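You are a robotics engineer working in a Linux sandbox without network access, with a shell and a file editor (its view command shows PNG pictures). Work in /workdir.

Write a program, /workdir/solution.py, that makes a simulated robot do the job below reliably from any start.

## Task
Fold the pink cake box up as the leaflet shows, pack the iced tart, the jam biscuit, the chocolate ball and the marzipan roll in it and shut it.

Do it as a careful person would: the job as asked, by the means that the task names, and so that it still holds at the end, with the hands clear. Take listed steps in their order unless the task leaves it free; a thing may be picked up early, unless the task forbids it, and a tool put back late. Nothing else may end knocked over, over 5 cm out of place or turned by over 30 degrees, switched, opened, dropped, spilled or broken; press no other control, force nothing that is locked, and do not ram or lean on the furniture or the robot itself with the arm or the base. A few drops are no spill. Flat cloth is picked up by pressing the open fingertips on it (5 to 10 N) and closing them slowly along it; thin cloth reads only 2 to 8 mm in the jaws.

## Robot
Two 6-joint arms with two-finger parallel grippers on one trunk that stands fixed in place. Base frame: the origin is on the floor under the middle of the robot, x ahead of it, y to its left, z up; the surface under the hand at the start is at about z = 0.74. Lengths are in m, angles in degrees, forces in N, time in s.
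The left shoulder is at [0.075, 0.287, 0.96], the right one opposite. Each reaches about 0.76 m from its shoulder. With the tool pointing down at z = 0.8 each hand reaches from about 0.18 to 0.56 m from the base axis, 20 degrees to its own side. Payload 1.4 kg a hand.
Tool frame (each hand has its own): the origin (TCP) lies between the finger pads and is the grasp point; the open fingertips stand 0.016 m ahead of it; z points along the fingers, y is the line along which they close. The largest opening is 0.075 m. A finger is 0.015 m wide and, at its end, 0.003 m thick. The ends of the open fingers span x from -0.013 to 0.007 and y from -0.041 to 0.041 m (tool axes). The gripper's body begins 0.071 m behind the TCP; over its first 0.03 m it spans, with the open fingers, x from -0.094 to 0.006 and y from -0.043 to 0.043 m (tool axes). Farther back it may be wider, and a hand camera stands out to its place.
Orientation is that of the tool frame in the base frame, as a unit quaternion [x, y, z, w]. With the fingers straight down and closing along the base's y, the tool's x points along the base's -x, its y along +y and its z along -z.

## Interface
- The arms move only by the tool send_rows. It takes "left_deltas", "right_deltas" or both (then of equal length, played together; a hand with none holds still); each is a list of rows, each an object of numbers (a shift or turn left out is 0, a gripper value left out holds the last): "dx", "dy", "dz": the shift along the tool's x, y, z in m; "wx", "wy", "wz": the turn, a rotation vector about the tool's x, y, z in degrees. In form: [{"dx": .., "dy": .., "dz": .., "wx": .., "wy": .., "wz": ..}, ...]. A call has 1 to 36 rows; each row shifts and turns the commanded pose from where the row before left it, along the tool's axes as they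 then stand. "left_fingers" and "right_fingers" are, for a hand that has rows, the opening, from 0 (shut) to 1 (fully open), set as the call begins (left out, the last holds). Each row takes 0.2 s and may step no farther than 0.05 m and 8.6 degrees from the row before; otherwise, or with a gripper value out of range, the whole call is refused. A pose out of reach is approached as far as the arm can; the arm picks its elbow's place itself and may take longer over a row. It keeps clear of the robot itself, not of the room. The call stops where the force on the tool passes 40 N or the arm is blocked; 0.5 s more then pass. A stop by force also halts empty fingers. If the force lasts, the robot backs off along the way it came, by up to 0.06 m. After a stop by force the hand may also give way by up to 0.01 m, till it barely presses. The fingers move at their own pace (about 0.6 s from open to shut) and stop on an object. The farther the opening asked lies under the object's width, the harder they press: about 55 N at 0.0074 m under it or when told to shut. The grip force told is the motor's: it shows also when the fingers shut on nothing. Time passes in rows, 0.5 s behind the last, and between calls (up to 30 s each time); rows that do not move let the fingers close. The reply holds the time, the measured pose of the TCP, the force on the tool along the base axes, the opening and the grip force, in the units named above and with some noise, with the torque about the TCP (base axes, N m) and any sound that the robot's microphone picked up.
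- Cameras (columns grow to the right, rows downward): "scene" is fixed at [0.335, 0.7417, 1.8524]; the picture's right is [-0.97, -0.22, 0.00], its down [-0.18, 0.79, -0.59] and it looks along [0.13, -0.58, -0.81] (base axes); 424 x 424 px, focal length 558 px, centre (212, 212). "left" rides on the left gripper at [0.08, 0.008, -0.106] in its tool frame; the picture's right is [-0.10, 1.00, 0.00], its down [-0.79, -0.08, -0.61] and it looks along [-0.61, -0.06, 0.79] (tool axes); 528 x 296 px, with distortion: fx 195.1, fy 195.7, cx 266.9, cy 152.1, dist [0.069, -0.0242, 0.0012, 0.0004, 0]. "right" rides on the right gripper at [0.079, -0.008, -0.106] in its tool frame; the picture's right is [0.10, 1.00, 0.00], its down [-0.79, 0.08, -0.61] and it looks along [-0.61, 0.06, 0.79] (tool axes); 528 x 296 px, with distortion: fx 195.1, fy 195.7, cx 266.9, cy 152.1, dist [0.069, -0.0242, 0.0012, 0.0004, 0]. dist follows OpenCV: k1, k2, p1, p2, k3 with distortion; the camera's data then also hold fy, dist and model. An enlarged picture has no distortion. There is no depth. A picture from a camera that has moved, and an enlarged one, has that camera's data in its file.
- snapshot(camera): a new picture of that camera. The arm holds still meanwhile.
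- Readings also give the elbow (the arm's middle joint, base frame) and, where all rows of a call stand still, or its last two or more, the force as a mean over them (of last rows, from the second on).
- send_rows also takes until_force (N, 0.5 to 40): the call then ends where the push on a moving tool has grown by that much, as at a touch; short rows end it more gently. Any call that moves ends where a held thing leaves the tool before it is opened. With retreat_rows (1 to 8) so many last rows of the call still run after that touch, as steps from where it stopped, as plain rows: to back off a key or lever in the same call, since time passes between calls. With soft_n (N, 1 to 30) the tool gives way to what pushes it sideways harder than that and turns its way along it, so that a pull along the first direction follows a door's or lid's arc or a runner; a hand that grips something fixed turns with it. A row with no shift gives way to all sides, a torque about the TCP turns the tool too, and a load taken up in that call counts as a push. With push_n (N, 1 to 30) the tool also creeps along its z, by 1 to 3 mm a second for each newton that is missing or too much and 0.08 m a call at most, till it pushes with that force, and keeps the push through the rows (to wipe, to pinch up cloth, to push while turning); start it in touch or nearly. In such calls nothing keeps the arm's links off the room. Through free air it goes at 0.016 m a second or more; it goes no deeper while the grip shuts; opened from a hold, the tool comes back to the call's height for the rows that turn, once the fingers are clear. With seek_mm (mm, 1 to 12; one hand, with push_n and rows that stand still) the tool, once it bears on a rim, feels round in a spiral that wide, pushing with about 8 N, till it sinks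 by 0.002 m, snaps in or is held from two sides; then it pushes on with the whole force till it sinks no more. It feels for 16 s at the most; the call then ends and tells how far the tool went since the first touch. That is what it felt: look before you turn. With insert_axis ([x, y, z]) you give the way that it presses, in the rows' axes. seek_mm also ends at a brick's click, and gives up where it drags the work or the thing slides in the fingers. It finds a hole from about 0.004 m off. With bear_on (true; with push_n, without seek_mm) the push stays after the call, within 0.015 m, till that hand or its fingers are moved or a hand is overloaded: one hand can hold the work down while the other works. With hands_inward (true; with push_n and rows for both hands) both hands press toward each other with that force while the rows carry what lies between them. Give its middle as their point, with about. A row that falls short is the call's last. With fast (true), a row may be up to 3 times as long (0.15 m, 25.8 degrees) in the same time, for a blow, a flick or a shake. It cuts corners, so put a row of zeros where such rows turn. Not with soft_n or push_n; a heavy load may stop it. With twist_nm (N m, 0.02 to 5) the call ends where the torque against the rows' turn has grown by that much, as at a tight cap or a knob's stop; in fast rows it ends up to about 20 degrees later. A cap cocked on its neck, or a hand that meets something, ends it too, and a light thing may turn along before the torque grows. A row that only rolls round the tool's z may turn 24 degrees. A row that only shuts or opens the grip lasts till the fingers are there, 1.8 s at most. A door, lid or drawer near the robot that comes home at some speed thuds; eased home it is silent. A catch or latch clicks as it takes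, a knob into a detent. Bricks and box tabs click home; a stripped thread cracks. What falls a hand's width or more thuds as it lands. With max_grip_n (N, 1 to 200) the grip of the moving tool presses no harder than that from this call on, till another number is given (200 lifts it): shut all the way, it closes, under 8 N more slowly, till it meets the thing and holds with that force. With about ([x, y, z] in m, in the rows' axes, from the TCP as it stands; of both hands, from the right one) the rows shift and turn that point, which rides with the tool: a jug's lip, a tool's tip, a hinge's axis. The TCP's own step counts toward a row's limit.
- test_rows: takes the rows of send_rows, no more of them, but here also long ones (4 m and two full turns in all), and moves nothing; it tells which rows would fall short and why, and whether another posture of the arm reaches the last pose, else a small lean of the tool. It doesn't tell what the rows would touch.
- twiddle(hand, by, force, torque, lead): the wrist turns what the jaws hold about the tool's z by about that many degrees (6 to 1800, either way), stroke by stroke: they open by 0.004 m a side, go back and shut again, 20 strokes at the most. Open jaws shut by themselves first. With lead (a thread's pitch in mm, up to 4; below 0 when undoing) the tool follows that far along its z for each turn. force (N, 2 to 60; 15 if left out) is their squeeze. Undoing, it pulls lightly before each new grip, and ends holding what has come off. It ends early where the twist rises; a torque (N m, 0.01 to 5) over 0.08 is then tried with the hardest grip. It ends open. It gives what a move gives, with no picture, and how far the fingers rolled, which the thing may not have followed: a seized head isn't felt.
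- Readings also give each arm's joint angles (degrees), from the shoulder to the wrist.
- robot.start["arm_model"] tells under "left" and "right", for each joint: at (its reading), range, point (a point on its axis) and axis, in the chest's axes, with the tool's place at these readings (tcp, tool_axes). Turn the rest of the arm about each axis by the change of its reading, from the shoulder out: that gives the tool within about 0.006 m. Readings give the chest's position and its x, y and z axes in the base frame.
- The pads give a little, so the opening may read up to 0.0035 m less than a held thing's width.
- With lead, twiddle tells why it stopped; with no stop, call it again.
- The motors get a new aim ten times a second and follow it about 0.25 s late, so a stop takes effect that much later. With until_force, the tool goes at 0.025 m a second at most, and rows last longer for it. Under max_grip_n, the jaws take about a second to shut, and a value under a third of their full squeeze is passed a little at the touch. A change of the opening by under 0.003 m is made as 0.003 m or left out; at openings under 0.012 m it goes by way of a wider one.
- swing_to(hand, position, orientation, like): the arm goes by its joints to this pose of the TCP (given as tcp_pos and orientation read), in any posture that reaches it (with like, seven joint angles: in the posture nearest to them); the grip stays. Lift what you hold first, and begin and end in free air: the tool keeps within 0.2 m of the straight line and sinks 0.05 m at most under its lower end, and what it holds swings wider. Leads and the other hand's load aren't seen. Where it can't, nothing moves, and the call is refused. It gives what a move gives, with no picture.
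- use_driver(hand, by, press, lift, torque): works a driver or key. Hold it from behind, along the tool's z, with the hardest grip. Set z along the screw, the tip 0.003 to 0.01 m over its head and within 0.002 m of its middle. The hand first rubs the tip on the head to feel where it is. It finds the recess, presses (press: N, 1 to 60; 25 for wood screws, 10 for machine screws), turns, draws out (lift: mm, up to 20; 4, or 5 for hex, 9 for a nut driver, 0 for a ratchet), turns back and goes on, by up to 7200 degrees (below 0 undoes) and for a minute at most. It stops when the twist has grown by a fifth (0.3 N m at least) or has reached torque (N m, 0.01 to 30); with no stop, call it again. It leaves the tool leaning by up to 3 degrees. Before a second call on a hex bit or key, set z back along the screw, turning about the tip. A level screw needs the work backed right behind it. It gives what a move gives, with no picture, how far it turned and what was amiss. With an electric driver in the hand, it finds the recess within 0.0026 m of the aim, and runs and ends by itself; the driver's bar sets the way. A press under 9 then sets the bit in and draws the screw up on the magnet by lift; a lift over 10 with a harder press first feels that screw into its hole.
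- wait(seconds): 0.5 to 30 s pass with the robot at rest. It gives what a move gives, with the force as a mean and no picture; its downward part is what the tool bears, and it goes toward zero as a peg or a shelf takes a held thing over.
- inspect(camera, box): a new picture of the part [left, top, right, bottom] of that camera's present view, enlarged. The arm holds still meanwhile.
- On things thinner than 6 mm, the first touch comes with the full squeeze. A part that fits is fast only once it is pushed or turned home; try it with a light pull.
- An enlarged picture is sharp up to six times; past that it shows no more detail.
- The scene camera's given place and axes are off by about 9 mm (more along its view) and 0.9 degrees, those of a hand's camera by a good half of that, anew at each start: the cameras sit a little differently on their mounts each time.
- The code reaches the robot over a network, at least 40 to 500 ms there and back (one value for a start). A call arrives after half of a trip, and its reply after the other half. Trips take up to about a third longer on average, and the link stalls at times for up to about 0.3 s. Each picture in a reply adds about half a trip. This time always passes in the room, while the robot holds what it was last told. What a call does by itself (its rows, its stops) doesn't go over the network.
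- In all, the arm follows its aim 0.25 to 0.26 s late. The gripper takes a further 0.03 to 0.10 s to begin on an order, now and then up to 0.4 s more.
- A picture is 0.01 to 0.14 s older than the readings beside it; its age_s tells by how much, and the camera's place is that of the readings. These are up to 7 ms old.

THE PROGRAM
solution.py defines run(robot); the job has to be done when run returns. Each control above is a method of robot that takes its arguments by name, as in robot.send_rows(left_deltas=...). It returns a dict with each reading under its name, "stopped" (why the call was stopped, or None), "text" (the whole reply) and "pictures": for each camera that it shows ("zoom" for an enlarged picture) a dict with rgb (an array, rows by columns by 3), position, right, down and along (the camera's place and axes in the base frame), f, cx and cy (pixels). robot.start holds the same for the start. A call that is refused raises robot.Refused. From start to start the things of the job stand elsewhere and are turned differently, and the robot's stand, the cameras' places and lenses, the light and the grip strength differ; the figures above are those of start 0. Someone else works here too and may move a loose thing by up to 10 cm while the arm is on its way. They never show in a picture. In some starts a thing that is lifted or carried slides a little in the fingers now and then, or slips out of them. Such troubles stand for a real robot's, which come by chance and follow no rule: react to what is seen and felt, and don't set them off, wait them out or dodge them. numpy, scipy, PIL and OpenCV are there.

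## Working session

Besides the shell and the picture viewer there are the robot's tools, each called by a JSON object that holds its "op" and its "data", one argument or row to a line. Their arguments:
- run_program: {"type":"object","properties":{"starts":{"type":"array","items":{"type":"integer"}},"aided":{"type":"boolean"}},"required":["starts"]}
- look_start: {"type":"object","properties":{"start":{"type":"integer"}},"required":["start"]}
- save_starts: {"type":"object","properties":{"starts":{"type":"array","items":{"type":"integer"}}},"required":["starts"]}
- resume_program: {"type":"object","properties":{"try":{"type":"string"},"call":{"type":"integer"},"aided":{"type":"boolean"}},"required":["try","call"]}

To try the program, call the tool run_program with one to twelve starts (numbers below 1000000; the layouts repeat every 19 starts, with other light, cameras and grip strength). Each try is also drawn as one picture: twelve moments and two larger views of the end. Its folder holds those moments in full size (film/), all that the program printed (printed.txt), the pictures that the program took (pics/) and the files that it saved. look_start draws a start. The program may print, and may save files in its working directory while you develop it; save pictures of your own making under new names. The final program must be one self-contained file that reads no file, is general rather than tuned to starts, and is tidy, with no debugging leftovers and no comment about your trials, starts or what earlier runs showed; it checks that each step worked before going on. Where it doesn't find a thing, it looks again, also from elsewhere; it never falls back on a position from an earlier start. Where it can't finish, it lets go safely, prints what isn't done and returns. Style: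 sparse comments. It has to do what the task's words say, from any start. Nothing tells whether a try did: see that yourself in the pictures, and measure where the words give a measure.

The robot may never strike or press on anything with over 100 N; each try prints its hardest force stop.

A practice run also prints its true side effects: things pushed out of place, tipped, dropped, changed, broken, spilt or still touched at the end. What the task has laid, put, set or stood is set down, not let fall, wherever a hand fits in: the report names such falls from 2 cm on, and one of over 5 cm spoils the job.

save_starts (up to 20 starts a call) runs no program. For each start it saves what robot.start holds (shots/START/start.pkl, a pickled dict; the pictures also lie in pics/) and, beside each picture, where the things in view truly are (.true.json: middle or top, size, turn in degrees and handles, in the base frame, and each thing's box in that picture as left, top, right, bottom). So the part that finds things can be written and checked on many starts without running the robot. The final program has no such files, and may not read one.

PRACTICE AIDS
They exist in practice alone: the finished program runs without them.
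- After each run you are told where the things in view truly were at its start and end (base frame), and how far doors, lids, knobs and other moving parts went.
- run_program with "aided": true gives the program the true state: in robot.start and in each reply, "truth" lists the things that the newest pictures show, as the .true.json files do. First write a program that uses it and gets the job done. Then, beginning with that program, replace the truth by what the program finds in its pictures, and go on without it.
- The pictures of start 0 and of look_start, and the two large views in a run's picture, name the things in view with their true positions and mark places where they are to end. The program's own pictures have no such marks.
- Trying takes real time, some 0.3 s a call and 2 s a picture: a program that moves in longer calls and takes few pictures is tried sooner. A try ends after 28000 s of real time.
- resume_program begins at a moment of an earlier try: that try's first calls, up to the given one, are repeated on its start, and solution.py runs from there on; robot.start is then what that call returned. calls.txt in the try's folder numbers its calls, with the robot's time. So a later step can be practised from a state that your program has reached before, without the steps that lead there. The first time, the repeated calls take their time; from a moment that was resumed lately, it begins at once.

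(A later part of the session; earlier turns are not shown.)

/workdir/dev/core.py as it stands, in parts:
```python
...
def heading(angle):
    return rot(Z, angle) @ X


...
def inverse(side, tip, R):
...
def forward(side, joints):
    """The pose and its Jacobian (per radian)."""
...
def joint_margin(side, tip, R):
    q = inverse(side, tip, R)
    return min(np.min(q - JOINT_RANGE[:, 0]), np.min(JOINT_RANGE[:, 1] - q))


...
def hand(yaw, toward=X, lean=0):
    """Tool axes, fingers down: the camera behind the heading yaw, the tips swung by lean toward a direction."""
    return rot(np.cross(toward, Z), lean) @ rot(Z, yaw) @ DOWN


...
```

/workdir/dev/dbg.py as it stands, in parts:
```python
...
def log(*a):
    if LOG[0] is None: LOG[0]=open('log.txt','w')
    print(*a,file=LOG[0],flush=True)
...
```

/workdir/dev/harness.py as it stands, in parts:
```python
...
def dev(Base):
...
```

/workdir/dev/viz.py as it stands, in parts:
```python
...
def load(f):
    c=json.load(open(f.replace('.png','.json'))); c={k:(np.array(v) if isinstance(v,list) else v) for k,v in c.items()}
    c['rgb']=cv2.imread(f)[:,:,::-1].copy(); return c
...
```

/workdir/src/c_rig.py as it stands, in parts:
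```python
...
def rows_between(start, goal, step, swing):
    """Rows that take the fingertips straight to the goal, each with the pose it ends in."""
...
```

```bash
cd /workdir; cat src/c_rig.py
```

```text
# ---------------------------------------------------------------- the robot and what it knows

BOX, ANGLES = slice(0, 3), slice(3, 3 + len(FLAPS))
FINGER_APEXES = np.array([[3, -38.75, -2.3], [3, 38.75, -2.3]])


class Arm:
    def __init__(self, name, start):
        self.name, self.side = name, 1 if name == 'left' else -1
        first = ANGLES.stop + (12 if self.side < 0 else 0)
        self.offsets, self.mount_errors = slice(first, first + 6), slice(first + 6, first + 12)
        self.read(start)
        self.command = self.reading
        self.looked_from = self.joints
        self.calibrations = 0
        (tip, R), picture = self.reading, Picture(start['pictures'][name])
        self.mount = R.T @ (picture.position - tip), R.T @ picture.axes

    def read(self, reply):
        R = Rotation.from_quat(reply[self.name + '_orientation']).as_matrix()
        self.reading = np.array(reply[self.name + '_tcp_pos']) * 1000 + R @ TIP, R
        self.joints = inverse(self.side, *self.reading)
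        self.width = reply[self.name + '_width'] * 1000

    def camera_mount(self, state):
        errors = state[self.mount_errors]
        return self.mount[0] + errors[:3], turn(errors[3:]) @ self.mount[1]

    def camera(self, state):
        tip, R, _ = forward(self.side, self.joints + state[self.offsets])
        position, axes = self.camera_mount(state)
        return tip + R @ position, R @ axes


def box_frame(state):
    return vec(state[0], state[1], TABLE), rot(Z, state[2])


def rows_between(start, goal, step, swing):
    """Rows that take the fingertips straight to the goal, each with the pose it ends in."""
    (tip0, R0), (tip1, R1) = start, goal
    w = rotvec(R0.T @ R1)
    n = max(1, int(np.ceil(max(np.linalg.norm(tip1 - tip0) / step, np.linalg.norm(w) / swing))))
    poses = [(tip0 + (tip1 - tip0) * k / n, R0 @ turn(w * k / n)) for k in range(n + 1)]
    rows = []
    for (a, A), (b, B) in zip(poses, poses[1:]):
        shift = A.T @ (b - B @ TIP - a + A @ TIP) / 1000
        rows.append((dict(zip(('dx', 'dy', 'dz', 'wx', 'wy', 'wz'), map(float, (*shift, *w / n)))), (b, B)))
    return rows


class Rig:
    """Keeps one Kalman estimate of the box's pose, its flaps' angles and each arm's joint and camera errors."""

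    def __init__(self, robot):
        self.robot = robot
        self.left, self.right = self.arms = [Arm(name, robot.start) for name in ('left', 'right')]
        self.state = np.zeros(ANGLES.stop + 24)
        arm_errors = [1.2, 1.2, 1.2, 1.8, 1.8, 1.8, 4, 4, 4, 0.35, 0.35, 0.35]
        self.covariance = np.diag(vec(100, 100, 30, *[0.05] * len(FLAPS), *arm_errors * 2) ** 2)
        self.stopped = None

    def angle(self, flap):
        return self.state[ANGLES][FLAPS.index(flap)]

    def doubt(self, flap):
        return np.sqrt(np.diag(self.covariance)[ANGLES][FLAPS.index(flap)])

    def assume(self, index, value, doubt):
        self.state[index] = value
        self.covariance[index, :] = self.covariance[:, index] = 0
        self.covariance[index, index] = doubt ** 2

    def expect(self, flap, angle, doubt):
        self.assume(ANGLES.start + FLAPS.index(flap), angle, doubt)

    def loosen(self, shift, yaw):
        self.covariance[BOX, BOX] += np.diag([shift, shift, yaw]) ** 2

    def on(self, panel, point, angles=None):
        """Where a point of the flat blank lies in the box's frame, as it's folded now or with other angles."""
        o, R = panel_frames([(angles or {}).get(flap, self.angle(flap)) for flap in FLAPS])[panel]
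        return o + R @ point

    def to_world(self, point, R):
        o, B = box_frame(self.state)
        return o + B @ point, B @ R

    def pose(self, arm):
        """Where the fingertips truly are, in the base frame."""
        return forward(arm.side, arm.joints + self.state[arm.offsets])[:2]

    def where(self, arm, at=O):
        (o, B), (tip, R) = box_frame(self.state), self.pose(arm)
        return B.T @ (tip + R @ at - o)

    def aim_world(self, arm, point, R, force=O, at=O):
        """The command that brings the tool's point `at` there and lets it push with that force."""
        joints = inverse(arm.side, point - R @ at, R)
        torques = forward(arm.side, joints)[2].T @ np.r_[force, np.cross(R @ at, force)]
        return forward(arm.side, joints - self.state[arm.offsets] + np.degrees(torques / JOINT_STIFFNESS))[:2]

    def aim(self, arm, point, R, force=O, at=O):
        return self.aim_world(arm, *self.to_world(point, R), box_frame(self.state)[1] @ force, at)

    def push(self, arm):
        """The force that the joints' deflection tells of, in the box's axes."""
        weights = 1 / vec(6, 8, 7, 0.7, 0.7, 0.7)
        torques = JOINT_STIFFNESS * np.radians(inverse(arm.side, *arm.command) - arm.joints)
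        J = forward(arm.side, arm.joints)[2][:3]
        return box_frame(self.state)[1].T @ np.linalg.lstsq(J.T * weights[:, None], weights * torques, rcond=None)[0]

    def take(self, reply):
        for arm in self.arms:
            arm.read(reply)
        self.stopped = reply['stopped'] or ('out of reach' if 'out of reach' in reply['text'] else None)
        self.clicked = 'click' in reply['text']
        return reply

    def run(self, paths, step=25, swing=7.5, openings=None, pause=0, **options):
        """Plays the arms' lists of commands together; tells whether they ran to their end."""
        plans = {}
        for arm, path in paths.items():
            plans[arm] = []
            for start, goal in zip([arm.command] + path, path or [arm.command]):
                plans[arm] += rows_between(start, goal, step, swing)
        length = max(map(len, plans.values())) + pause
        for first in range(0, length, 36):
            arguments = dict(options)
            for arm, plan in plans.items():
                plan += [({'dx': 0.0}, plan[-1][1])] * (length - len(plan))
                arguments[arm.name + '_deltas'] = [row for row, _ in plan[first:first + 36]]
                arm.command = plan[first:first + 36][-1][1]
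            for arm, opening in (openings or {}).items():
                arguments[arm.name + '_fingers'] = float(np.clip(opening / 75, 0, 1))
            self.take(self.robot.send_rows(**arguments))
            if self.stopped:
                for arm in plans:
                    arm.command = arm.reading
                return False
        return True

    def move(self, arm, *path, opening=None, **options):
        return self.run({arm: list(path)}, openings=None if opening is None else {arm: opening}, **options)

    def wait(self, seconds):
        self.take(self.robot.wait(seconds=seconds))

    def transit(self, arm, goal, height):
        """Commands that rise to a height over the table, swing over by the joints and come down on the goal."""
        ends = [(vec(*tip[:2], max(tip[2], TABLE + height)), R) for tip, R in (arm.command, goal)]
        first, last = (inverse(arm.side, *pose) for pose in ends)
        path = [ends[0]]
        n = int(np.ceil(max(np.abs(last - first).max() / 14, np.linalg.norm(ends[1][0] - ends[0][0]) / 70, 1)))
        for k in range(1, n + 1):
            tip, R, _ = forward(arm.side, first + (last - first) * k / n)
            path.append((vec(*tip[:2], max(tip[2], TABLE + height)), R))
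        return [pose for before, pose in zip([arm.command] + path, path + [goal])
                if np.linalg.norm(pose[0] - before[0]) + np.linalg.norm(pose[1] - before[1]) > 1e-3]

    def snapshot(self, arm):
        picture = Picture(self.robot.snapshot(camera=arm.name)['pictures'][arm.name])
        R = picture.axes @ arm.mount[1].T
        arm.joints = inverse(arm.side, picture.position - R @ arm.mount[0], R)
        moved = np.minimum(np.abs(arm.joints - arm.looked_from) / 25, 1)
        self.covariance[arm.offsets, arm.offsets] += np.diag(0.04 * moved + 0.002)
        arm.looked_from = arm.joints
        if arm.width > 74 and arm.calibrations < 4:
            self.calibrate(arm, picture)
        return picture

    def linearise(self, function, indices):
        J = np.zeros((len(function(self.state)), len(self.state)))
        for i in indices:
            J[:, i] = (function(self.state + 0.01 * np.eye(len(self.state))[i]) - function(self.state)) / 0.01
        return J

    def calibrate(self, arm, picture):
        """Learns how the camera sits from where it sees the open fingertips."""
        def apexes(state):
            position, axes = arm.camera_mount(state)
            return picture.project((FINGER_APEXES - position) @ axes).ravel()

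        seen = picture.fingertips(picture.project((FINGER_APEXES - arm.mount[0]) @ arm.mount[1]))
        if seen is None:
            return
        J = self.linearise(apexes, np.r_[arm.mount_errors])
        spread, surprise = J @ self.covariance @ J.T + 0.8 ** 2 * np.eye(4), seen.ravel() - apexes(self.state)
        if surprise @ np.linalg.solve(spread, surprise) < 20:
            gain = self.covariance @ J.T @ np.linalg.inv(spread)
            self.state = self.state + gain @ surprise
            self.covariance = self.covariance - gain @ J @ self.covariance
            arm.calibrations += 1

    def view(self, arm, state=None):
        """The camera's pose in the box's frame."""
        state = self.state if state is None else state
        (o, B), (position, axes) = box_frame(state), arm.camera(state)
        return B.T @ (position - o), B.T @ axes

    def register(self, arm, picture, spans=(20, 12, 6, 4, 3, 3), needed=25):
        """Updates the estimate from a picture if the box is found in it about where it's expected."""
        position, axes = self.view(arm)

        def seen(state):
            p, R = self.view(arm, state)
            return np.r_[p - position, rotvec(R @ axes.T), state[ANGLES] - self.state[ANGLES]]

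        J = self.linearise(seen, np.r_[BOX, ANGLES, arm.offsets, arm.mount_errors])
        spread = J @ self.covariance @ J.T + np.diag(np.r_[[0.3] * 3, [0.1] * 3, [0.01] * len(FLAPS)]) ** 2
        change, left, inliers = fit_box(picture, position, axes, self.state[ANGLES], spread, spans)
        mask = picture.silhouette(position + change[:3], turn(change[3:6]) @ axes, self.state[ANGLES] + change[6:])
        core = cv2.erode(mask, np.ones((5, 5), np.uint8)) > 0
        around = cv2.dilate(mask, np.ones((41, 41), np.uint8)) > cv2.dilate(mask, np.ones((7, 7), np.uint8))
        self.quality = inliers, np.sum(picture.pink & around) / max(np.sum(picture.pink & core), 1), \
            np.sum((picture.evidence < 0) & core) / max(np.sum(picture.pink & core), 1)
        if inliers < needed or self.quality[1] > 0.06:
            return False
        gain = self.covariance @ J.T @ np.linalg.inv(spread)
        self.state = self.state + gain @ change
        self.covariance = self.covariance - gain @ (spread - left) @ gain.T
        return True

    def scan(self, arm, picture, flap, low, high):
        """Sets a flap to the angle that suits the picture best."""
        view, index = self.view(arm), FLAPS.index(flap)
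        candidates = np.arange(low, high + 1, 5.0)
        scores = np.array([picture.agreement(*view, np.where(np.arange(len(FLAPS)) == index, a, self.state[ANGLES]))
                           for a in candidates])
        good = candidates[scores > scores.max() - 40]
        self.expect(flap, good[np.argmin(np.abs(good - self.angle(flap)))], max(5, np.ptp(good) / 2))

    def recover(self, arm, picture, reach, yaws, others=()):
        """Searches a picture for a box that isn't where it was expected."""
        before = self.state, self.covariance
        others = [(p, p.position, p.axes) for p in others]
        best, best_score = before, -np.inf
        for pose in search_box([(picture, *arm.camera(self.state))] + others, self.state[ANGLES], self.state[BOX], reach, yaws):
            self.state, self.covariance = before[0].copy(), before[1].copy()
            for i in range(3):
                self.assume(i, pose[i], (20, 20, 8)[i])
            if self.register(arm, picture, (30, 20, 12, 6, 4, 3, 3), 50):
                o, B = box_frame(self.state)
                views = [(picture, *self.view(arm))] + [(p, B.T @ (position - o), B.T @ axes) for p, position, axes in others]
                score = sum(p.agreement(position, axes, self.state[ANGLES]) for p, position, axes in views)
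                if score > best_score:
                    best, best_score = (self.state, self.covariance), score
        self.state, self.covariance = best
        return best is not before

    def look(self, arm, scans=()):
        picture = self.snapshot(arm)
        for flap, low, high in scans:
            self.scan(arm, picture, flap, low, high)
        return self.register(arm, picture) or self.recover(arm, picture, 132, self.state[2] + np.arange(-48, 49, 6))
```

```bash
cd /workdir; cat src/d_fold.py; cat dev/harness.py; cat dev/dbg.py; cat solution.py; cat dev/build.py
```

```text
# ---------------------------------------------------------------- folding

def hand(yaw, toward=X, lean=0):
    """Tool axes, fingers down: the camera behind the heading yaw, the tips swung by lean toward a direction."""
    return rot(np.cross(toward, Z), lean) @ rot(Z, yaw) @ DOWN


def pad(R, direction, opening=75):
    """The tool's point at the end of the finger pad that lies toward a direction."""
    return np.sign(R[:, 1] @ direction) * opening / 2 * Y


class Folder(Rig):
    def other(self, arm):
        return self.right if arm is self.left else self.left

    def within_reach(self, arm, R, points, at=O, margin=6):
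        """R, leaned away from the shoulder or toward it as far as these points need."""
        o, B = box_frame(self.state)
        outward = B.T @ unit((o + B @ np.mean(points, 0) - shoulder(arm.side)) * [1, 1, 0])
        for lean in range(0, 51, 2):
            leaned = rot(np.cross(outward, Z), lean) @ R
            if all(joint_margin(arm.side, *self.to_world(p - leaned @ at, leaned)) >= margin for p in points):
                return leaned
        raise Failure(f'the {arm.name} hand cannot reach the box')

    def travel(self, arm, goal, opening, height=110):
        return self.move(arm, *self.transit(arm, goal, height), opening=opening, step=40, swing=8.2)

    def park(self, arm, height=130):
        self.travel(arm, (vec(250, 400 * arm.side, 980), DOWN), 75, height)

    def hover(self, arm, point, R, opening, at=O, height=110, scans=()):
        """Goes to a point by the box and checks from there where the box is."""
        for _ in range(3):
            self.travel(arm, self.aim(arm, point, R, at=at), opening, height)
            if not self.look(arm, scans):
                raise Failure('the box is lost from sight')
            if np.linalg.norm(self.where(arm, at) - point) < 15:
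                return

    def pin(self, arm, point, yaw, force=15, height=110):
        """Holds the card down on the table with the shut fingers."""
        R = self.within_reach(arm, hand(yaw), [point])
        self.hover(arm, point + 70 * Z, R, 75, height=height)
        self.move(arm, self.aim(arm, point + 10 * Z, R), opening=0, step=20)
        self.move(arm, self.aim(arm, point + CARD * Z, R), self.aim(arm, point + CARD * Z, R, -force * Z), step=5)

    def rise(self, arm, height, opening=None):
        tip, R = self.pose(arm)
        self.move(arm, self.aim_world(arm, tip, R), self.aim_world(arm, vec(*tip[:2], TABLE + height), R), opening=opening)

    def slide_box(self, arm, spot, yaw, goals, force=7):
        """Drags the box under the open fingertips through poses (x, y, yaw)."""
        R = self.within_reach(arm, hand(yaw), [spot])
        self.hover(arm, spot + 60 * Z, R, 75)
        self.move(arm, self.aim(arm, spot + 10 * Z, R), step=20)
        self.move(arm, self.aim(arm, spot + CARD * Z, R), self.aim(arm, spot + CARD * Z, R, -force * Z), step=5)
        spot, path, start = self.where(arm) * [1, 1, 0] + CARD * Z, [], self.state[BOX].copy()
        for goal in goals:
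            now = self.state[BOX].copy()
            n = int(np.ceil(max(np.linalg.norm(goal[:2] - now[:2]) / 12, abs(goal[2] - now[2]) / 4, 1)))
            for k in range(1, n + 1):
                self.state[BOX] = now + (goal - now) * k / n
                path.append(self.aim(arm, spot, R, -force * Z))
        self.move(arm, *path)
        self.rise(arm, 70)
        moved = np.abs(self.state[BOX] - start)
        self.loosen(8 + 0.1 * np.hypot(*moved[:2]), 4 + 0.3 * moved[2])
        return self.look(arm)

    def lift_edge(self, arm, flap, edge, outward, R, top, press=4.0, toward=None):
        """Pushes a finger pad against a flat flap's edge and takes the edge up by friction."""
        at = pad(R, outward)
        on_arc = lambda angle: self.on(flap, edge, {flap: angle}) - CARD / 2 * Z
        force = press * (-outward if toward is None else unit((toward - edge) * [1, 1, 0]))
        start = on_arc(0) + 7 * outward
        self.hover(arm, start + 45 * Z, R, 75, at)
        self.move(arm, self.aim(arm, start + 8 * Z, R, at=at), step=15)
        self.look(arm)
        self.move(arm, self.aim(arm, start, R, -3 * Z, at), self.aim(arm, on_arc(0), R, force - 3 * Z, at), step=5)
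        self.note('in', arm, at)
        self.move(arm, *[self.aim(arm, on_arc(a), R, force, at) for a in np.arange(0, top + 1, 5)], step=5)
        self.note('up', arm, at)
        self.move(arm, self.aim(arm, on_arc(top) + 12 * outward, R, at=at), self.aim(arm, start + 12 * outward + on_arc(top) * Z, R, at=at))
        self.expect(flap, 0.58 * top - 8, 15)
        self.loosen(2, 1)
        self.look(arm, [(flap, 0, 60)])
        self.note('rest', arm, at)

    def raise_edge(self, arm, flap, edge, outward, R, top=85, press=2.5, overlap=18):
        """Takes a flap that stands a little off the table by its edge, well up the finger's pad, and stands it up."""
        now = self.angle(flap)
        on_arc = lambda angle: self.on(flap, edge, {flap: angle})
        at = pad(R, outward) - min(overlap, on_arc(now)[2] - 4) * Z
        path = [self.aim(arm, on_arc(now) + 15 * outward, R, at=at)]
        for angle in np.linspace(now, top, 12):
            force = press * min(1, (top - angle) / 30) * unit(on_arc(angle + 180) - on_arc(angle))
            path.append(self.aim(arm, on_arc(angle), R, force, at))
        self.move(arm, *path, step=10)
        self.expect(flap, top, 10)

    def note(self, *a):
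        pass

    def fold_front(self):
        arm = self.right
        self.pin(self.left, vec(150, 0, 0), 0)
        edge = vec(-110.5, -50, 0)
        R = self.within_reach(arm, hand(90, X, 5), [edge, edge + 60 * X], pad(hand(90), -X))
        self.lift_edge(arm, 'front', edge, -X, R, 55)
        self.raise_edge(arm, 'front', edge, -X, R)
        self.note('raised', arm, pad(R, -X))
        spot = vec(-58.5 - 35, -50, -CARD / 2)
        self.move(arm, *[self.aim(arm, self.on('front', spot, {'front': a}), R, at=pad(R, -X)) for a in range(95, 146, 10)], step=10)
        self.wait(8)
        self.note('over', arm, pad(R, -X))
        self.move(arm, *[self.aim(arm, self.on('front', spot, {'front': a}), R, at=pad(R, -X)) for a in range(130, 60, -20)])
        self.rise(arm, 100)
        self.expect('front', 86, 10)
        self.look(arm, [('front', 0, 120)])
        self.note('done', arm)


from dbg import *
import traceback,os
class Wrap:
    def __init__(s,robot): s._r=robot; s.start=robot.start; s.Refused=robot.Refused; s.n=0; s.truth={}; s.seen=[]; s.t=0; s.eat(robot.start)
    def eat(s,r):
        if 'truth' in r:
            s.seen=[t['name'].replace('pink cake box ','') for t in r['truth']]
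            for n,t in zip(s.seen,r['truth']): s.truth[n]=t
        s.t=r.get('t',s.t); return r
    def __getattr__(s,k):
        f=getattr(s._r,k)
        def g(**kw):
            s.n+=1; r=s.eat(f(**kw))
            if k not in('snapshot','inspect'):
                ex=[l[:210] for l in r['text'].split('\n') if not l.startswith(('left_','right_','t:','chest','left joints','right joints','stops so','stopped: None','stopped: no'))]
                if ex: log('  #',s.n,ex)
            return r
        return g
def dev(Base):
    class Dev(Base):
        verbose=True
        def note(s,tag,arm=None,at=O):
            if not s.verbose: return
            r=s.robot
            if arm is not None and r.truth and s.last!=r.n: r.snapshot(camera=arm.name)
            a=' '.join(f"{short(f)}={r.truth[tname(f)]['now']:.0f}({s.angle(f):.0f})" for f in FLAPS if tname(f) in r.seen and (abs(r.truth[tname(f)]['now'])>2 or abs(s.angle(f))>2))
            b=r.truth.get('pink cake box')
            log(f'{r.n} {r.t:.0f}s {tag}',*([arm.name[0],s.where(arm,at),'f',s.push(arm),f'w{arm.width:.0f}'] if arm else []),'|',a,'|',*([np.array([b['centre'][0]*1e3,b['centre'][1]*1e3,wrap(b['yaw']+90)]).astype(int),f"tilt{b['tilt']}"*(b['tilt']>0)] if b else []),np.rint(s.state[BOX]).astype(int))
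        last=-1
        def look(s,arm,*a,**k):
            p0=s.where(arm); ok=Base.look(s,arm,*a,**k); s.last=s.robot.n; d=np.linalg.norm(s.where(arm)-p0)
            if not ok or d>6 or s.quality[0]<50: log(f'  look#{s.robot.n} {arm.name[0]} ok={ok} shift {d:.1f} q',s.quality[0],np.round(s.quality[1:],2).tolist())
            os.makedirs('ov',exist_ok=True); cv2.imwrite(f'ov/{s.robot.n:03d}.jpg',overlay(s.pic,*s.view(arm),s.state[ANGLES]))
            return ok
        def snapshot(s,arm):
            s.pic=Base.snapshot(s,arm); return s.pic
        def ck(s,name):
            d={k:v for k,v in s.__dict__.items() if k not in('robot','pic')}
            pickle.dump((d,s.robot.n,s.robot.truth),open(f'ck_{name}.pkl','wb')); log(f'== ck {name} call {s.robot.n} t {s.robot.t}')
        def film(s,size=450,p=None):
            c=s.scene0; d=(box_frame(s.state)[0]+[0,0,50] if p is None else p)-c.position; u,v=c.project(d@c.axes); r=c.focal[0]*size/2/(d@c.axes[:,2])
            u,v=np.clip([u,v],r,424-r); z=s.robot.inspect(camera='scene',box=[float(x) for x in(u-r,v-r,u+r,v+r)])['pictures']['zoom']
            os.makedirs('ov',exist_ok=True); cv2.imwrite(f'ov/{s.robot.n:03d}z.jpg',z['rgb'][:,:,::-1])
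    def make(robot,ck=None):
        w=Wrap(robot)
        if ck is None:
            g=Dev(w); g.scene0=Picture(robot.start['pictures']['scene']); return g
        g=Dev.__new__(Dev); d,w.n,w.truth=pickle.load(open(ck,'rb')); g.__dict__.update(d); g.robot=w; return g
    return make
def guard(f):
    def run(robot):
        try: f(robot)
        except Exception: log(traceback.format_exc()[-700:])
    return run
from core import *
import core,time,pickle
np.set_printoptions(suppress=True,precision=1,linewidth=200)
LOG=[None]
def log(*a):
    if LOG[0] is None: LOG[0]=open('log.txt','w')
    print(*a,file=LOG[0],flush=True)
def tname(f):
    w=f.split()
    if len(w)==1: return {'front':'front wall','back':'back wall','lid':'lid','tuck':'tuck flap'}[f]
    return w[0]+' '+{'outer':'outer wall','top':'wall top','inner':'inner wall','wing':'lid wing'}.get(w[1],' '.join(w[1:]))
def short(f): return ''.join(w[0] for w in f.split()) if ' ' in f else f
def overlay(pic,p,R,angles,k=1.5):
    im=cv2.resize(pic.rgb[:,:,::-1],None,fx=k,fy=k,interpolation=cv2.INTER_CUBIC)
    px=np.clip(pic.project((place(angles,RIM,RIM_OWNER)[0]-p)@R),-2e3,2e3)
    for i in range(len(PANELS)): cv2.polylines(im,[np.int32(((px[RIM_OWNER==i]+.5)*k-.5)*16)],True,(255,255,0),1,cv2.LINE_AA,4)
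    return im
import sys; sys.path.insert(0,'/workdir/dev')
from harness import *
@guard
def run(robot):
    g=dev(Folder)(robot); L,R=g.left,g.right
    t=g.robot.truth['pink cake box']
    for i,v in enumerate((t['centre'][0]*1000,t['centre'][1]*1000,t['yaw']+90)): g.assume(i,v,(8,8,2)[i])
    g.park(R)
    for goal in (vec(375,210,-20),vec(375,210,0)):
        g.slide_box(L,vec(0,117,0),90,[goal]); g.note('slid',L)
    g.ck('placed')
    g.fold_front(); g.film(); g.ck('front')
import glob
open('/workdir/dev/core.py','w').write(''.join(open(f).read() for f in sorted(glob.glob('/workdir/src/*.py'))))
```

View /workdir/start0/pics/000_scene.png

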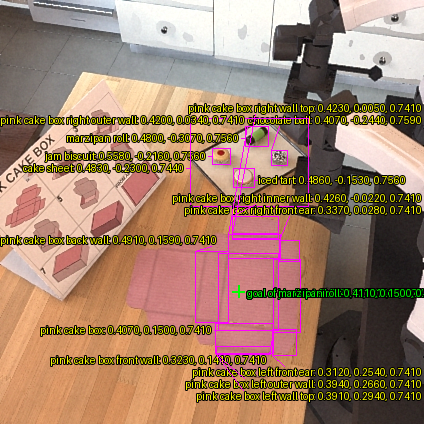

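```bash
cd /workdir; ls runs/018_start0 runs/018_start0/film; cat runs/018_start0/log.txt; cat runs/018_start0/calls.txt | cut -c1-200 | tail -12
```

```text
runs/018_start0:
calls.txt
ck_front.pkl
ck_placed.pkl
film
film.png
log.txt
ov
pics
printed.txt
solution.py

runs/018_start0/film:
00_0s.png
01_5s.png
02_11s.png
03_11s.png
04_17s.png
05_22s.png
06_28s.png
07_36s.png
08_42s.png
09_42s.png
10_54s.png
11_57s.png
  look#8 l ok=True shift 43.3 q 134 [0.0, 0.01]
8 12s slid l [ 14.4 138.4  66.8] f [-0.1  0.8  1.4] w75 |  | [408 175   1]  [389 169   0]
  look#10 l ok=True shift 7.9 q 60 [0.01, 0.02]
  look#15 l ok=True shift 10.0 q 119 [0.0, 0.01]
15 22s slid l [-11.4 117.8  70.5] f [-0.2  0.9  1.2] w75 |  | [388 209  -1]  [374 198  -4]
== ck placed call 15 t 21.7
  look#17 l ok=True shift 7.3 q 142 [0.0, 0.0]
  # 20 ['right hand out of reach, approached as far as the arm can: row 18 (row 18: the arm would meet the other arm; short by 0.005 m and 1.0 degrees)']
  look#21 r ok=True shift 17.5 q 250 [0.0, 0.0]
  # 22 ['right hand out of reach, approached as far as the arm can: row 1 (row 1: the arm would meet the other arm; short by 0.03 m and 4.0 degrees)']
  # 24 ['right hand out of reach, approached as far as the arm can: row 1 (row 1: the arm would meet the other arm; short by 0.031 m and 4.0 degrees)']
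  # 26 ['right hand out of reach, approached as far as the arm can: row 1 (row 1: the arm would meet the other arm; short by 0.015 m and 1.0 degrees)']
  # 28 ['right hand out of reach, approached as far as the arm can: row 1 (row 1: the arm would meet the other arm; short by 0.006 m and 0.0 degrees)']
29 40s in r [ -48.6 -141.8  139.2] f [0. 0. 0.] w75 |  | [388 209  -1]  [387 211  -1]
  # 30 ['right hand out of reach, approached as far as the arm can: row 1 (row 1: the arm would meet the other arm; short by 0.005 m and 0.0 degrees)']
31 42s up r [ -48.6 -141.8  139.2] f [0. 0. 0.] w75 |  | [388 209  -1]  [387 211  -1]
  # 32 ['right hand out of reach, approached as far as the arm can: row 1 (row 1: the arm would meet the other arm; short by 0.026 m and 3.0 degrees)']
33 43s rest r [ -48.9 -142.3  138.8] f [-0.1  0.   0.2] w75 |  | [388 209  -1]  [388 211  -1]
  # 34 ['right hand out of reach, approached as far as the arm can: row 1 (row 1: the arm would meet the other arm; short by 0.009 m and 1.0 degrees)']
35 44s raised r [ -48.7 -141.7  139.2] f [0. 0. 0.] w75 |  | [388 209  -1]  [388 211  -1]
  # 36 ['right hand out of reach, approached as far as the arm can: row 1 (row 1: the arm would meet the other arm; short by 0.009 m and 1.0 degrees)']
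38 54s over r [ -48.6 -141.7  139.2] f [-0.1 -0.1  0.1] w75 |  | [388 209  -1]  [388 211  -1]
  # 39 ['right hand out of reach, approached as far as the arm can: row 1 (row 1: the arm would meet the other arm; short by 0.025 m and 3.0 degrees)']
  # 40 ['right hand out of reach, approached as far as the arm can: row 2 (row 2: the arm would meet the other arm; short by 0.022 m and 0.0 degrees)']
41 56s done r [ -13.6 -154.2  144.1] f [-0.1  0.1  0.1] w75 |  | [388 209  -1]  [388 211  -1]
== ck front call 42 t 56.0
31 41.8 s snapshot
32 42.8 s send_rows
33 42.9 s snapshot
34 44.0 s send_rows
35 44.2 s snapshot
36 45.1 s send_rows
37 53.8 s wait
38 54.0 s snapshot
39 55.0 s send_rows
40 56.0 s send_rows
41 56.2 s snapshot
42 56.5 s inspect
```

View /workdir/runs/018_start0/film.png

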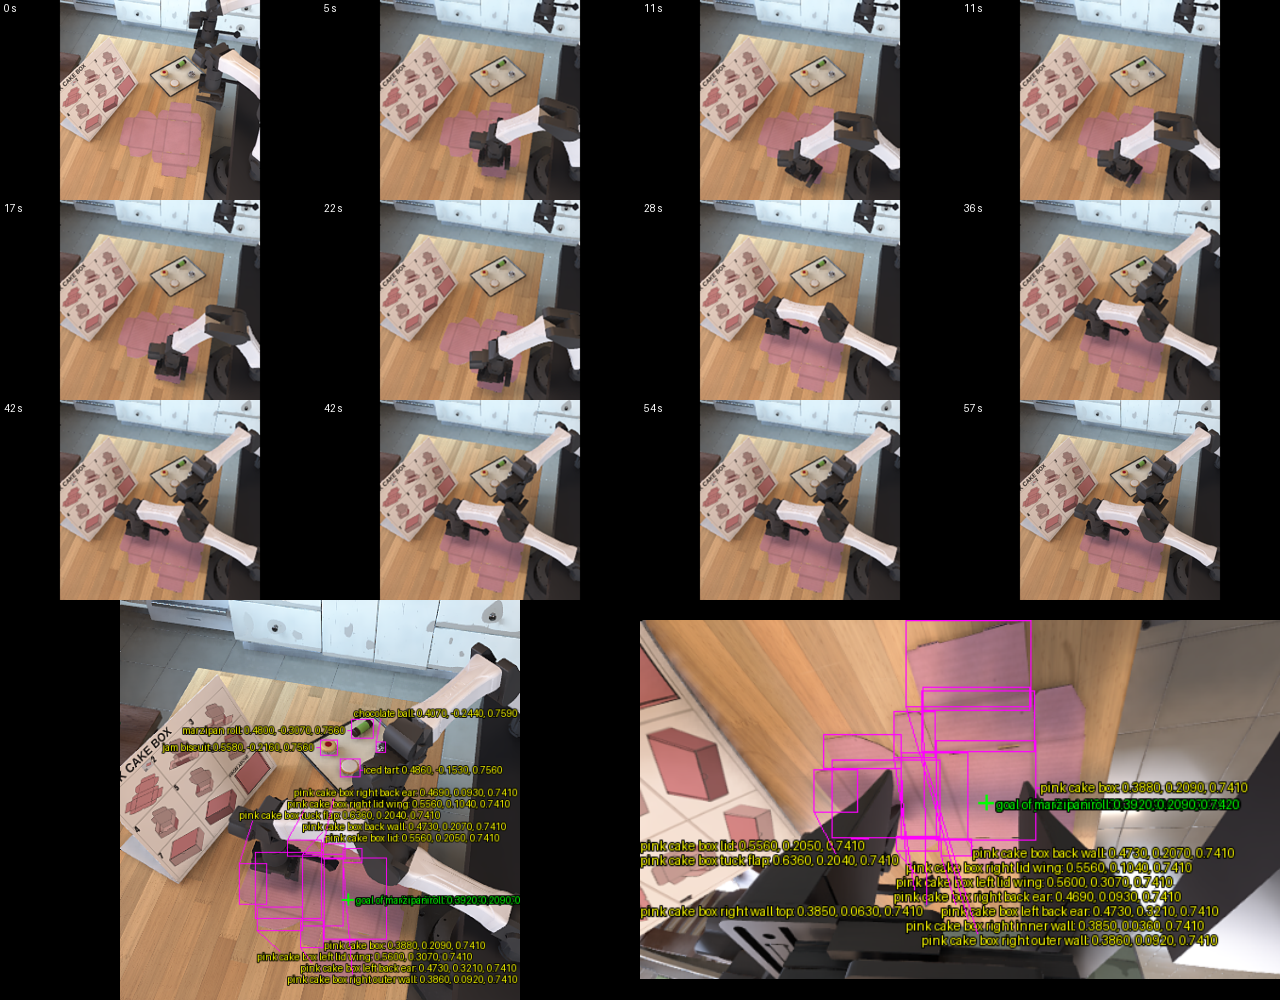

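```bash
cd /workdir; cat > solution.py <<'E'
import sys; sys.path.insert(0,'/workdir/dev')
from harness import *
def row(a,b):
    return rows_between(a,b,1e5,1e5)[0][0]
@guard
def run(robot):
    g=dev(Folder)(robot); L,R=g.left,g.right
    Z0={'dx':0.0}
    A=(vec(400,250,800),DOWN); B=(vec(300,-150,800),DOWN); C=(vec(300,200,800),DOWN)
    t0=time.time()
    r=robot.test_rows(left_deltas=[row(L.command,A),Z0,Z0,Z0,Z0],right_deltas=[row(R.command,B),row(B,C),row(C,B),row(B,C),row(C,B)])
    log(time.time()-t0,{k:v for k,v in r.items() if k not in('pictures',)})
    rows=[r for r,_ in rows_between(B,C,30,10)]
    r=robot.test_rows(left_deltas=[row(L.command,A)]+[Z0]*len(rows),right_deltas=[row(R.command,B)]+rows)
    log(time.time()-t0,r['text'])
E
```

```text
(no output)
```

{"op": "run_program", "data": {
  "starts": [0],
  "aided": true
}}

```text
start 0: the program ran to its end; ended at 0 s after 2 calls; force stops 0; side effects: none; picture: runs/019_start0/film.png
truly, at the start (base frame, m): pink cake box middle [0.407, 0.15, 0.741], turned -84.0 degrees; iced tart middle [0.486, -0.153, 0.756], turned -41.0 degrees; pink cake box inside top [0.411, 0.15, 0.742], turned -84.0 degrees; jam biscuit middle [0.558, -0.216, 0.756], turned -41.0 degrees; chocolate ball middle [0.407, -0.244, 0.759], turned -41.0 degrees; marzipan roll middle [0.48, -0.307, 0.756], turned -35.0 degrees; cake sheet middle [0.483, -0.23, 0.744], turned -41.0 degrees; pink cake box front wall middle [0.323, 0.141, 0.741], turned to 0.0 degrees (shut 90.0, open 0.0); pink cake box right front ear middle [0.337, 0.028, 0.741], turned to -0.0 degrees (shut 90.0, open 0.0); pink cake box left front ear middle [0.312, 0.254, 0.741], turned to -0.0 degrees (shut 90.0, open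 0.0); pink cake box right inner wall middle [0.426, -0.022, 0.741], turned to 0.0 degrees (shut 90.0, open 0.0); pink cake box right outer wall middle [0.42, 0.034, 0.741], turned to -0.0 degrees (shut 90.0, open 0.0); pink cake box right wall top middle [0.423, 0.005, 0.741], turned to 0.0 degrees (shut 90.0, open 0.0); pink cake box left outer wall middle [0.394, 0.266, 0.741], turned to -0.0 degrees (shut 90.0, open 0.0); pink cake box left wall top middle [0.391, 0.294, 0.741], turned to 0.0 degrees (shut 90.0, open 0.0); pink cake box back wall middle [0.491, 0.159, 0.741], turned to -0.0 degrees (shut 90.0, open 0.0)
truly, at the end (base frame, m): pink cake box middle [0.407, 0.15, 0.741], turned -84.0 degrees; iced tart middle [0.486, -0.153, 0.756], turned -41.0 degrees; pink cake box inside top [0.411, 0.15, 0.742], turned -84.0 degrees; jam biscuit middle [0.558, -0.216, 0.756], turned -41.0 degrees; chocolate ball middle [0.407, -0.244, 0.759], turned -41.0 degrees; marzipan roll middle [0.48, -0.307, 0.756], turned -35.0 degrees; cake sheet middle [0.483, -0.23, 0.744], turned -41.0 degrees; pink cake box front wall middle [0.323, 0.141, 0.741], turned to 0.0 degrees (shut 90.0, open 0.0); pink cake box right front ear middle [0.337, 0.028, 0.741], turned to -0.0 degrees (shut 90.0, open 0.0); pink cake box left front ear middle [0.312, 0.254, 0.741], turned to -0.0 degrees (shut 90.0, open 0.0); pink cake box right inner wall middle [0.426, -0.022, 0.741], turned to 0.0 degrees (shut 90.0, open 0.0); pink cake box right outer wall middle [0.42, 0.034, 0.741], turned to -0.0 degrees (shut 90.0, open 0.0); pink cake box right wall top middle [0.423, 0.005, 0.741], turned to 0.0 degrees (shut 90.0, open 0.0); pink cake box left outer wall middle [0.394, 0.266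, 0.741], turned to -0.0 degrees (shut 90.0, open 0.0); pink cake box left wall top middle [0.391, 0.294, 0.741], turned to 0.0 degrees (shut 90.0, open 0.0); pink cake box back wall middle [0.491, 0.159, 0.741], turned to -0.0 degrees (shut 90.0, open 0.0)
truly, parts that move: pink cake box front wall turns from 90 (shut) to 0 (open) degrees: 0 at the start, 0 to 0 on the way, 0 at the end; pink cake box right front ear turns from 90 (shut) to 0 (open) degrees: -0 at the start, -0 to -0 on the way, -0 at the end; pink cake box left front ear turns from 90 (shut) to 0 (open) degrees: -0 at the start, -0 to -0 on the way, -0 at the end; pink cake box right inner wall turns from 90 (shut) to 0 (open) degrees: 0 at the start, 0 to 0 on the way, 0 at the end; pink cake box right outer wall turns from 90 (shut) to 0 (open) degrees: -0 at the start, -0 to -0 on the way, -0 at the end; pink cake box right wall top turns from 90 (shut) to 0 (open) degrees: 0 at the start, 0 to 0 on the way, 0 at the end; pink cake box left outer wall turns from 90 (shut) to 0 (open) degrees: -0 at the start, -0 to -0 on the way, -0 at the end; pink cake box left wall top turns from 90 (shut) to 0 (open) degrees: 0 at the start, 0 to 0 on the way, 0 at the end
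```

```bash
cd /workdir; cat runs/$(ls runs|tail -1)/log.txt | cut -c1-2500; cat runs/$(ls runs|tail -1)/calls.txt
```

```text
0.30980348587036133 {'stopped': None, 'text': 'right hand would fall short: row 2, 3, 4, 5 (row 2: joint 4 at its end (1 is at the shoulder); short by 0.055 m and 0.0 degrees; another posture of the arm reaches the last pose)', 'right hand would fall short': 'row 2, 3, 4, 5 (row 2: joint 4 at its end (1 is at the shoulder); short by 0.055 m and 0.0 degrees; another posture of the arm reaches the last pose)', 'truth': [{'name': 'pink cake box', 'centre': [0.407, 0.15, 0.741], 'size': [0.181, 0.117, 0.002], 'yaw': -84.0, 'tilt': 0, 'foot_top_z': [0.74, 0.742]}, {'name': 'iced tart', 'centre': [0.486, -0.153, 0.756], 'size': [0.054, 0.054, 0.025], 'yaw': -41.0, 'tilt': 0, 'foot_top_z': [0.744, 0.769]}, {'name': 'pink cake box inside', 'top': [0.411, 0.15, 0.742], 'size': [0.142, 0.091], 'yaw': -84.0}, {'name': 'jam biscuit', 'centre': [0.558, -0.216, 0.756], 'size': [0.048, 0.048, 0.024], 'yaw': -41.0, 'tilt': 0, 'foot_top_z': [0.744, 0.768]}, {'name': 'chocolate ball', 'centre': [0.407, -0.244, 0.759], 'size': [0.042, 0.041, 0.03], 'yaw': -41.0, 'tilt': 0, 'foot_top_z': [0.744, 0.774]}, {'name': 'marzipan roll', 'centre': [0.48, -0.307, 0.756], 'size': [0.026, 0.066, 0.025], 'yaw': -35.0, 'tilt': 0, 'foot_top_z': [0.744, 0.769]}, {'name': 'cake sheet', 'centre': [0.483, -0.23, 0.744], 'size': [0.2, 0.26, 0.008], 'yaw': -41.0, 'tilt': 0, 'foot_top_z': [0.74, 0.748]}, {'name': 'pink cake box front wall', 'centre': [0.323, 0.141, 0.741], 'moves': 'turns', 'axis': [-0.11, 0.99, 0.0], 'pivot': [0.349, 0.144, 0.741], 'now': 0.0, 'shut_open': [90.0, 0.0]}, {'name': 'pink cake box right front ear', 'centre': [0.337, 0.028, 0.741], 'handles': [[0.343, 0.007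, 0.741]], 'moves': 'turns', 'axis': [-0.99, -0.11, 0.0], 'pivot': [0.332, 0.053, 0.741], 'now': -0.0, 'shut_open': [90.0, 0.0]}, {'name': 'pink cake box left front ear', 'centre': [0.312, 0.254, 0.741], 'handles': [[0.314, 0.275, 0.741]], 'moves': 'turns', 'axis': [0.99, 0.11, 0.0], 'pivot': [0.313, 0.229, 0.741], 'now': -0.0, 'shut_open': [90.0, 0.0]}, {'name': 'pink cake box right inner wall', 'centre': [0.426, -0.022, 0.741], 'handles': [[0.428, -0.04, 0.741]], 'moves': 'turns', 'axis': [-0.99, -0.11, 0.0], 'pivot': [0.423, 0.003, 0.741], 'now': 0.0, 'shut_open': [90.0, 0.0]}, {'name': 'pink cake box right outer wall', 'centre': [0.42, 0.034, 0.741], 'moves': 'turns', 'axis': [-0.99, -0.11, 0.0], 'pivot': [0.417, 0.06, 0.741], 'now': -0.0, 'shut_open': [90.0, 0.0]}, {'name': 'pink cake box right wall top', 'cen
0.5064191818237305 right hand would fall short: row 12, 13 (row 12: joint 4 at its end (1 is at the shoulder); short by 0.024 m and 0.0 degrees; no clear posture reaches the last pose from here)
1 0.1 s test_rows
2 0.3 s test_rows
```

```bash
cd /workdir; cat > solution.py <<'E'
import sys; sys.path.insert(0,'/workdir/dev')
from harness import *
import re
def row(a,b):
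    return rows_between(a,b,1e5,1e5)[0][0]
rng=np.random.default_rng()
def rnd(side,near=None):
    while True:
        p=rng.uniform([200,-50,745],[600,420,900]) if near is None else near+rng.normal(0,1,3)*[110,110,40]
        R=hand(rng.uniform(-180,180),heading(rng.uniform(0,360)),abs(rng.normal(0,25)))
        q=inverse(side,p,R)
        if p[2]>742 and joint_margin(side,p,R)>3 and np.linalg.norm(forward(side,q)[0]-p)<0.5: return q
        if near is not None and rng.random()<0.002: near=None
@guard
def run(robot):
    g=dev(Folder)(robot); L,R=g.left,g.right
    park={1:inverse(1,vec(330,430,930),DOWN),-1:inverse(-1,vec(330,-250,930),DOWN)}
    out=[]; t0=time.time()
    while time.time()-t0<420:
        qr=rnd(-1); ql=rnd(1,forward(-1,qr)[0]+[0,40,0]); tg={1:ql,-1:qr}
        mode=rng.integers(3); Q={}
        for s in (1,-1):
            first=(mode==0 and s==1) or (mode==1 and s==-1)
            if mode==2: k=np.linspace(0,1,35)
            elif first: k=np.r_[np.linspace(0,1,9),np.ones(26)]
            else: k=np.r_[np.zeros(9),np.linspace(0,1,27)[1:]**0.7]
            Q[s]=park[s]+(tg[s]-park[s])*k[:,None]
        a={}
        for arm in g.arms:
            P=[arm.command]+[forward(arm.side,q)[:2] for q in Q[arm.side]]
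            a[arm.name+'_deltas']=[row(x,y) for x,y in zip(P,P[1:])]
        try: t=robot.test_rows(**a)['text']
        except robot.Refused as e: t='REF '+str(e)
        out.append((Q,mode,t))
    pickle.dump(out,open('col.pkl','wb')); log(len(out))
E
```

```text
(no output)
```

{"op": "run_program", "data": {
  "starts": [0],
  "aided": true
}}

```text
start 0: the program ran to its end; ended at 247 s after 1358 calls; force stops 0; side effects: none; picture: runs/020_start0/film.png
truly, at the start (base frame, m): pink cake box middle [0.407, 0.15, 0.741], turned -84.0 degrees; iced tart middle [0.486, -0.153, 0.756], turned -41.0 degrees; pink cake box inside top [0.411, 0.15, 0.742], turned -84.0 degrees; jam biscuit middle [0.558, -0.216, 0.756], turned -41.0 degrees; chocolate ball middle [0.407, -0.244, 0.759], turned -41.0 degrees; marzipan roll middle [0.48, -0.307, 0.756], turned -35.0 degrees; cake sheet middle [0.483, -0.23, 0.744], turned -41.0 degrees; pink cake box front wall middle [0.323, 0.141, 0.741], turned to 0.0 degrees (shut 90.0, open 0.0); pink cake box right front ear middle [0.337, 0.028, 0.741], turned to -0.0 degrees (shut 90.0, open 0.0); pink cake box left front ear middle [0.312, 0.254, 0.741], turned to -0.0 degrees (shut 90.0, open 0.0); pink cake box right inner wall middle [0.426, -0.022, 0.741], turned to 0.0 degrees (shut 90.0, open 0.0); pink cake box right outer wall middle [0.42, 0.034, 0.741], turned to -0.0 degrees (shut 90.0, open 0.0); pink cake box right wall top middle [0.423, 0.005, 0.741], turned to 0.0 degrees (shut 90.0, open 0.0); pink cake box left outer wall middle [0.394, 0.266, 0.741], turned to -0.0 degrees (shut 90.0, open 0.0); pink cake box left wall top middle [0.391, 0.294, 0.741], turned to 0.0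 degrees (shut 90.0, open 0.0); pink cake box back wall middle [0.491, 0.159, 0.741], turned to -0.0 degrees (shut 90.0, open 0.0)
truly, at the end (base frame, m): pink cake box middle [0.407, 0.15, 0.741], turned -84.0 degrees; iced tart middle [0.486, -0.153, 0.756], turned -41.0 degrees; pink cake box inside top [0.411, 0.15, 0.742], turned -84.0 degrees; jam biscuit middle [0.558, -0.216, 0.756], turned -41.0 degrees; chocolate ball middle [0.407, -0.244, 0.759], turned -41.0 degrees; marzipan roll middle [0.48, -0.307, 0.756], turned -35.0 degrees; cake sheet middle [0.483, -0.23, 0.744], turned -41.0 degrees; pink cake box front wall middle [0.323, 0.141, 0.741], turned to 0.0 degrees (shut 90.0, open 0.0); pink cake box right front ear middle [0.337, 0.028, 0.741], turned to -0.0 degrees (shut 90.0, open 0.0); pink cake box left front ear middle [0.312, 0.254, 0.741], turned to -0.0 degrees (shut 90.0, open 0.0); pink cake box right inner wall middle [0.426, -0.022, 0.741], turned to 0.0 degrees (shut 90.0, open 0.0); pink cake box right outer wall middle [0.42, 0.034, 0.741], turned to -0.0 degrees (shut 90.0, open 0.0); pink cake box right wall top middle [0.423, 0.005, 0.741], turned to 0.0 degrees (shut 90.0, open 0.0); pink cake box left outer wall middle [0.394, 0.266, 0.741], turned to -0.0 degrees (shut 90.0, open 0.0); pink cake box left wall top middle [0.391, 0.294, 0.741], turned to 0.0 degrees (shut 90.0, open 0.0); pink cake box back wall middle [0.491, 0.159, 0.741], turned to -0.0 degrees (shut 90.0, open 0.0)
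truly, parts that move: pink cake box front wall turns from 90 (shut) to 0 (open) degrees: 0 at the start, 0 to 0 on the way, 0 at the end; pink cake box right front ear turns from 90 (shut) to 0 (open) degrees: -0 at the start, -0 to -0 on the way, -0 at the end; pink cake box left front ear turns from 90 (shut) to 0 (open) degrees: -0 at the start, -0 to -0 on the way, -0 at the end; pink cake box right inner wall turns from 90 (shut) to 0 (open) degrees: 0 at the start, 0 to 0 on the way, 0 at the end; pink cake box right outer wall turns from 90 (shut) to 0 (open) degrees: -0 at the start, -0 to -0 on the way, -0 at the end; pink cake box right wall top turns from 90 (shut) to 0 (open) degrees: 0 at the start, 0 to 0 on the way, 0 at the end; pink cake box left outer wall turns from 90 (shut) to 0 (open) degrees: -0 at the start, -0 to -0 on the way, -0 at the end; pink cake box left wall top turns from 90 (shut) to 0 (open) degrees: 0 at the start, 0 to 0 on the way, 0 at the end
```

```bash
cd /workdir; d=runs/$(ls runs|tail -1); cat $d/log.txt; cp $d/col.pkl dev/col1.pkl; python3 -c "
import pickle,re,collections
o=pickle.load(open('dev/col1.pkl','rb'))
c=collections.Counter(tuple(re.findall(r'row \d+: ([^;]*);',t)) or t[:40] for _,_,t in o)
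for k,v in c.most_common(12): print(v,k)
for _,m,t in o[:6]: print(m,re.sub(r'(, \d+)+','..',t))
"
```

```text
1358
460 every row is in reach
459 ('the arm would meet the other arm',)
189 ('the arm would meet the other arm', 'the arm would meet the other arm')
126 ("the arm would meet the robot's body",)
74 ("the arm would meet the robot's body", 'the arm would meet the other arm')
31 ('the arm would meet the other arm', "the arm would meet the robot's body")
19 ("the arm would meet the robot's body", "the arm would meet the robot's body")
0 right hand would fall short: row 35 (row 35: the arm would meet the other arm; short by 0.01 m and 1.0 degrees; no clear posture reaches the last pose from here; it does with the tool turned by [12.0...0, -1.0] degrees about the base axes)
1 left hand would fall short: row 19.. (row 19: the arm would meet the other arm; short by 0.004 m and 0.0 degrees; no clear posture reaches the last pose from here)
1 left hand would fall short: row 24.. (row 24: the arm would meet the other arm; short by 0.013 m and 4.0 degrees; another posture of the arm reaches the last pose)
0 every row is in reach
2 every row is in reach
1 left hand would fall short: row 31.. (row 31: the arm would meet the robot's body; short by 0.005 m and 1.0 degrees; no clear posture reaches the last pose from here)
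```

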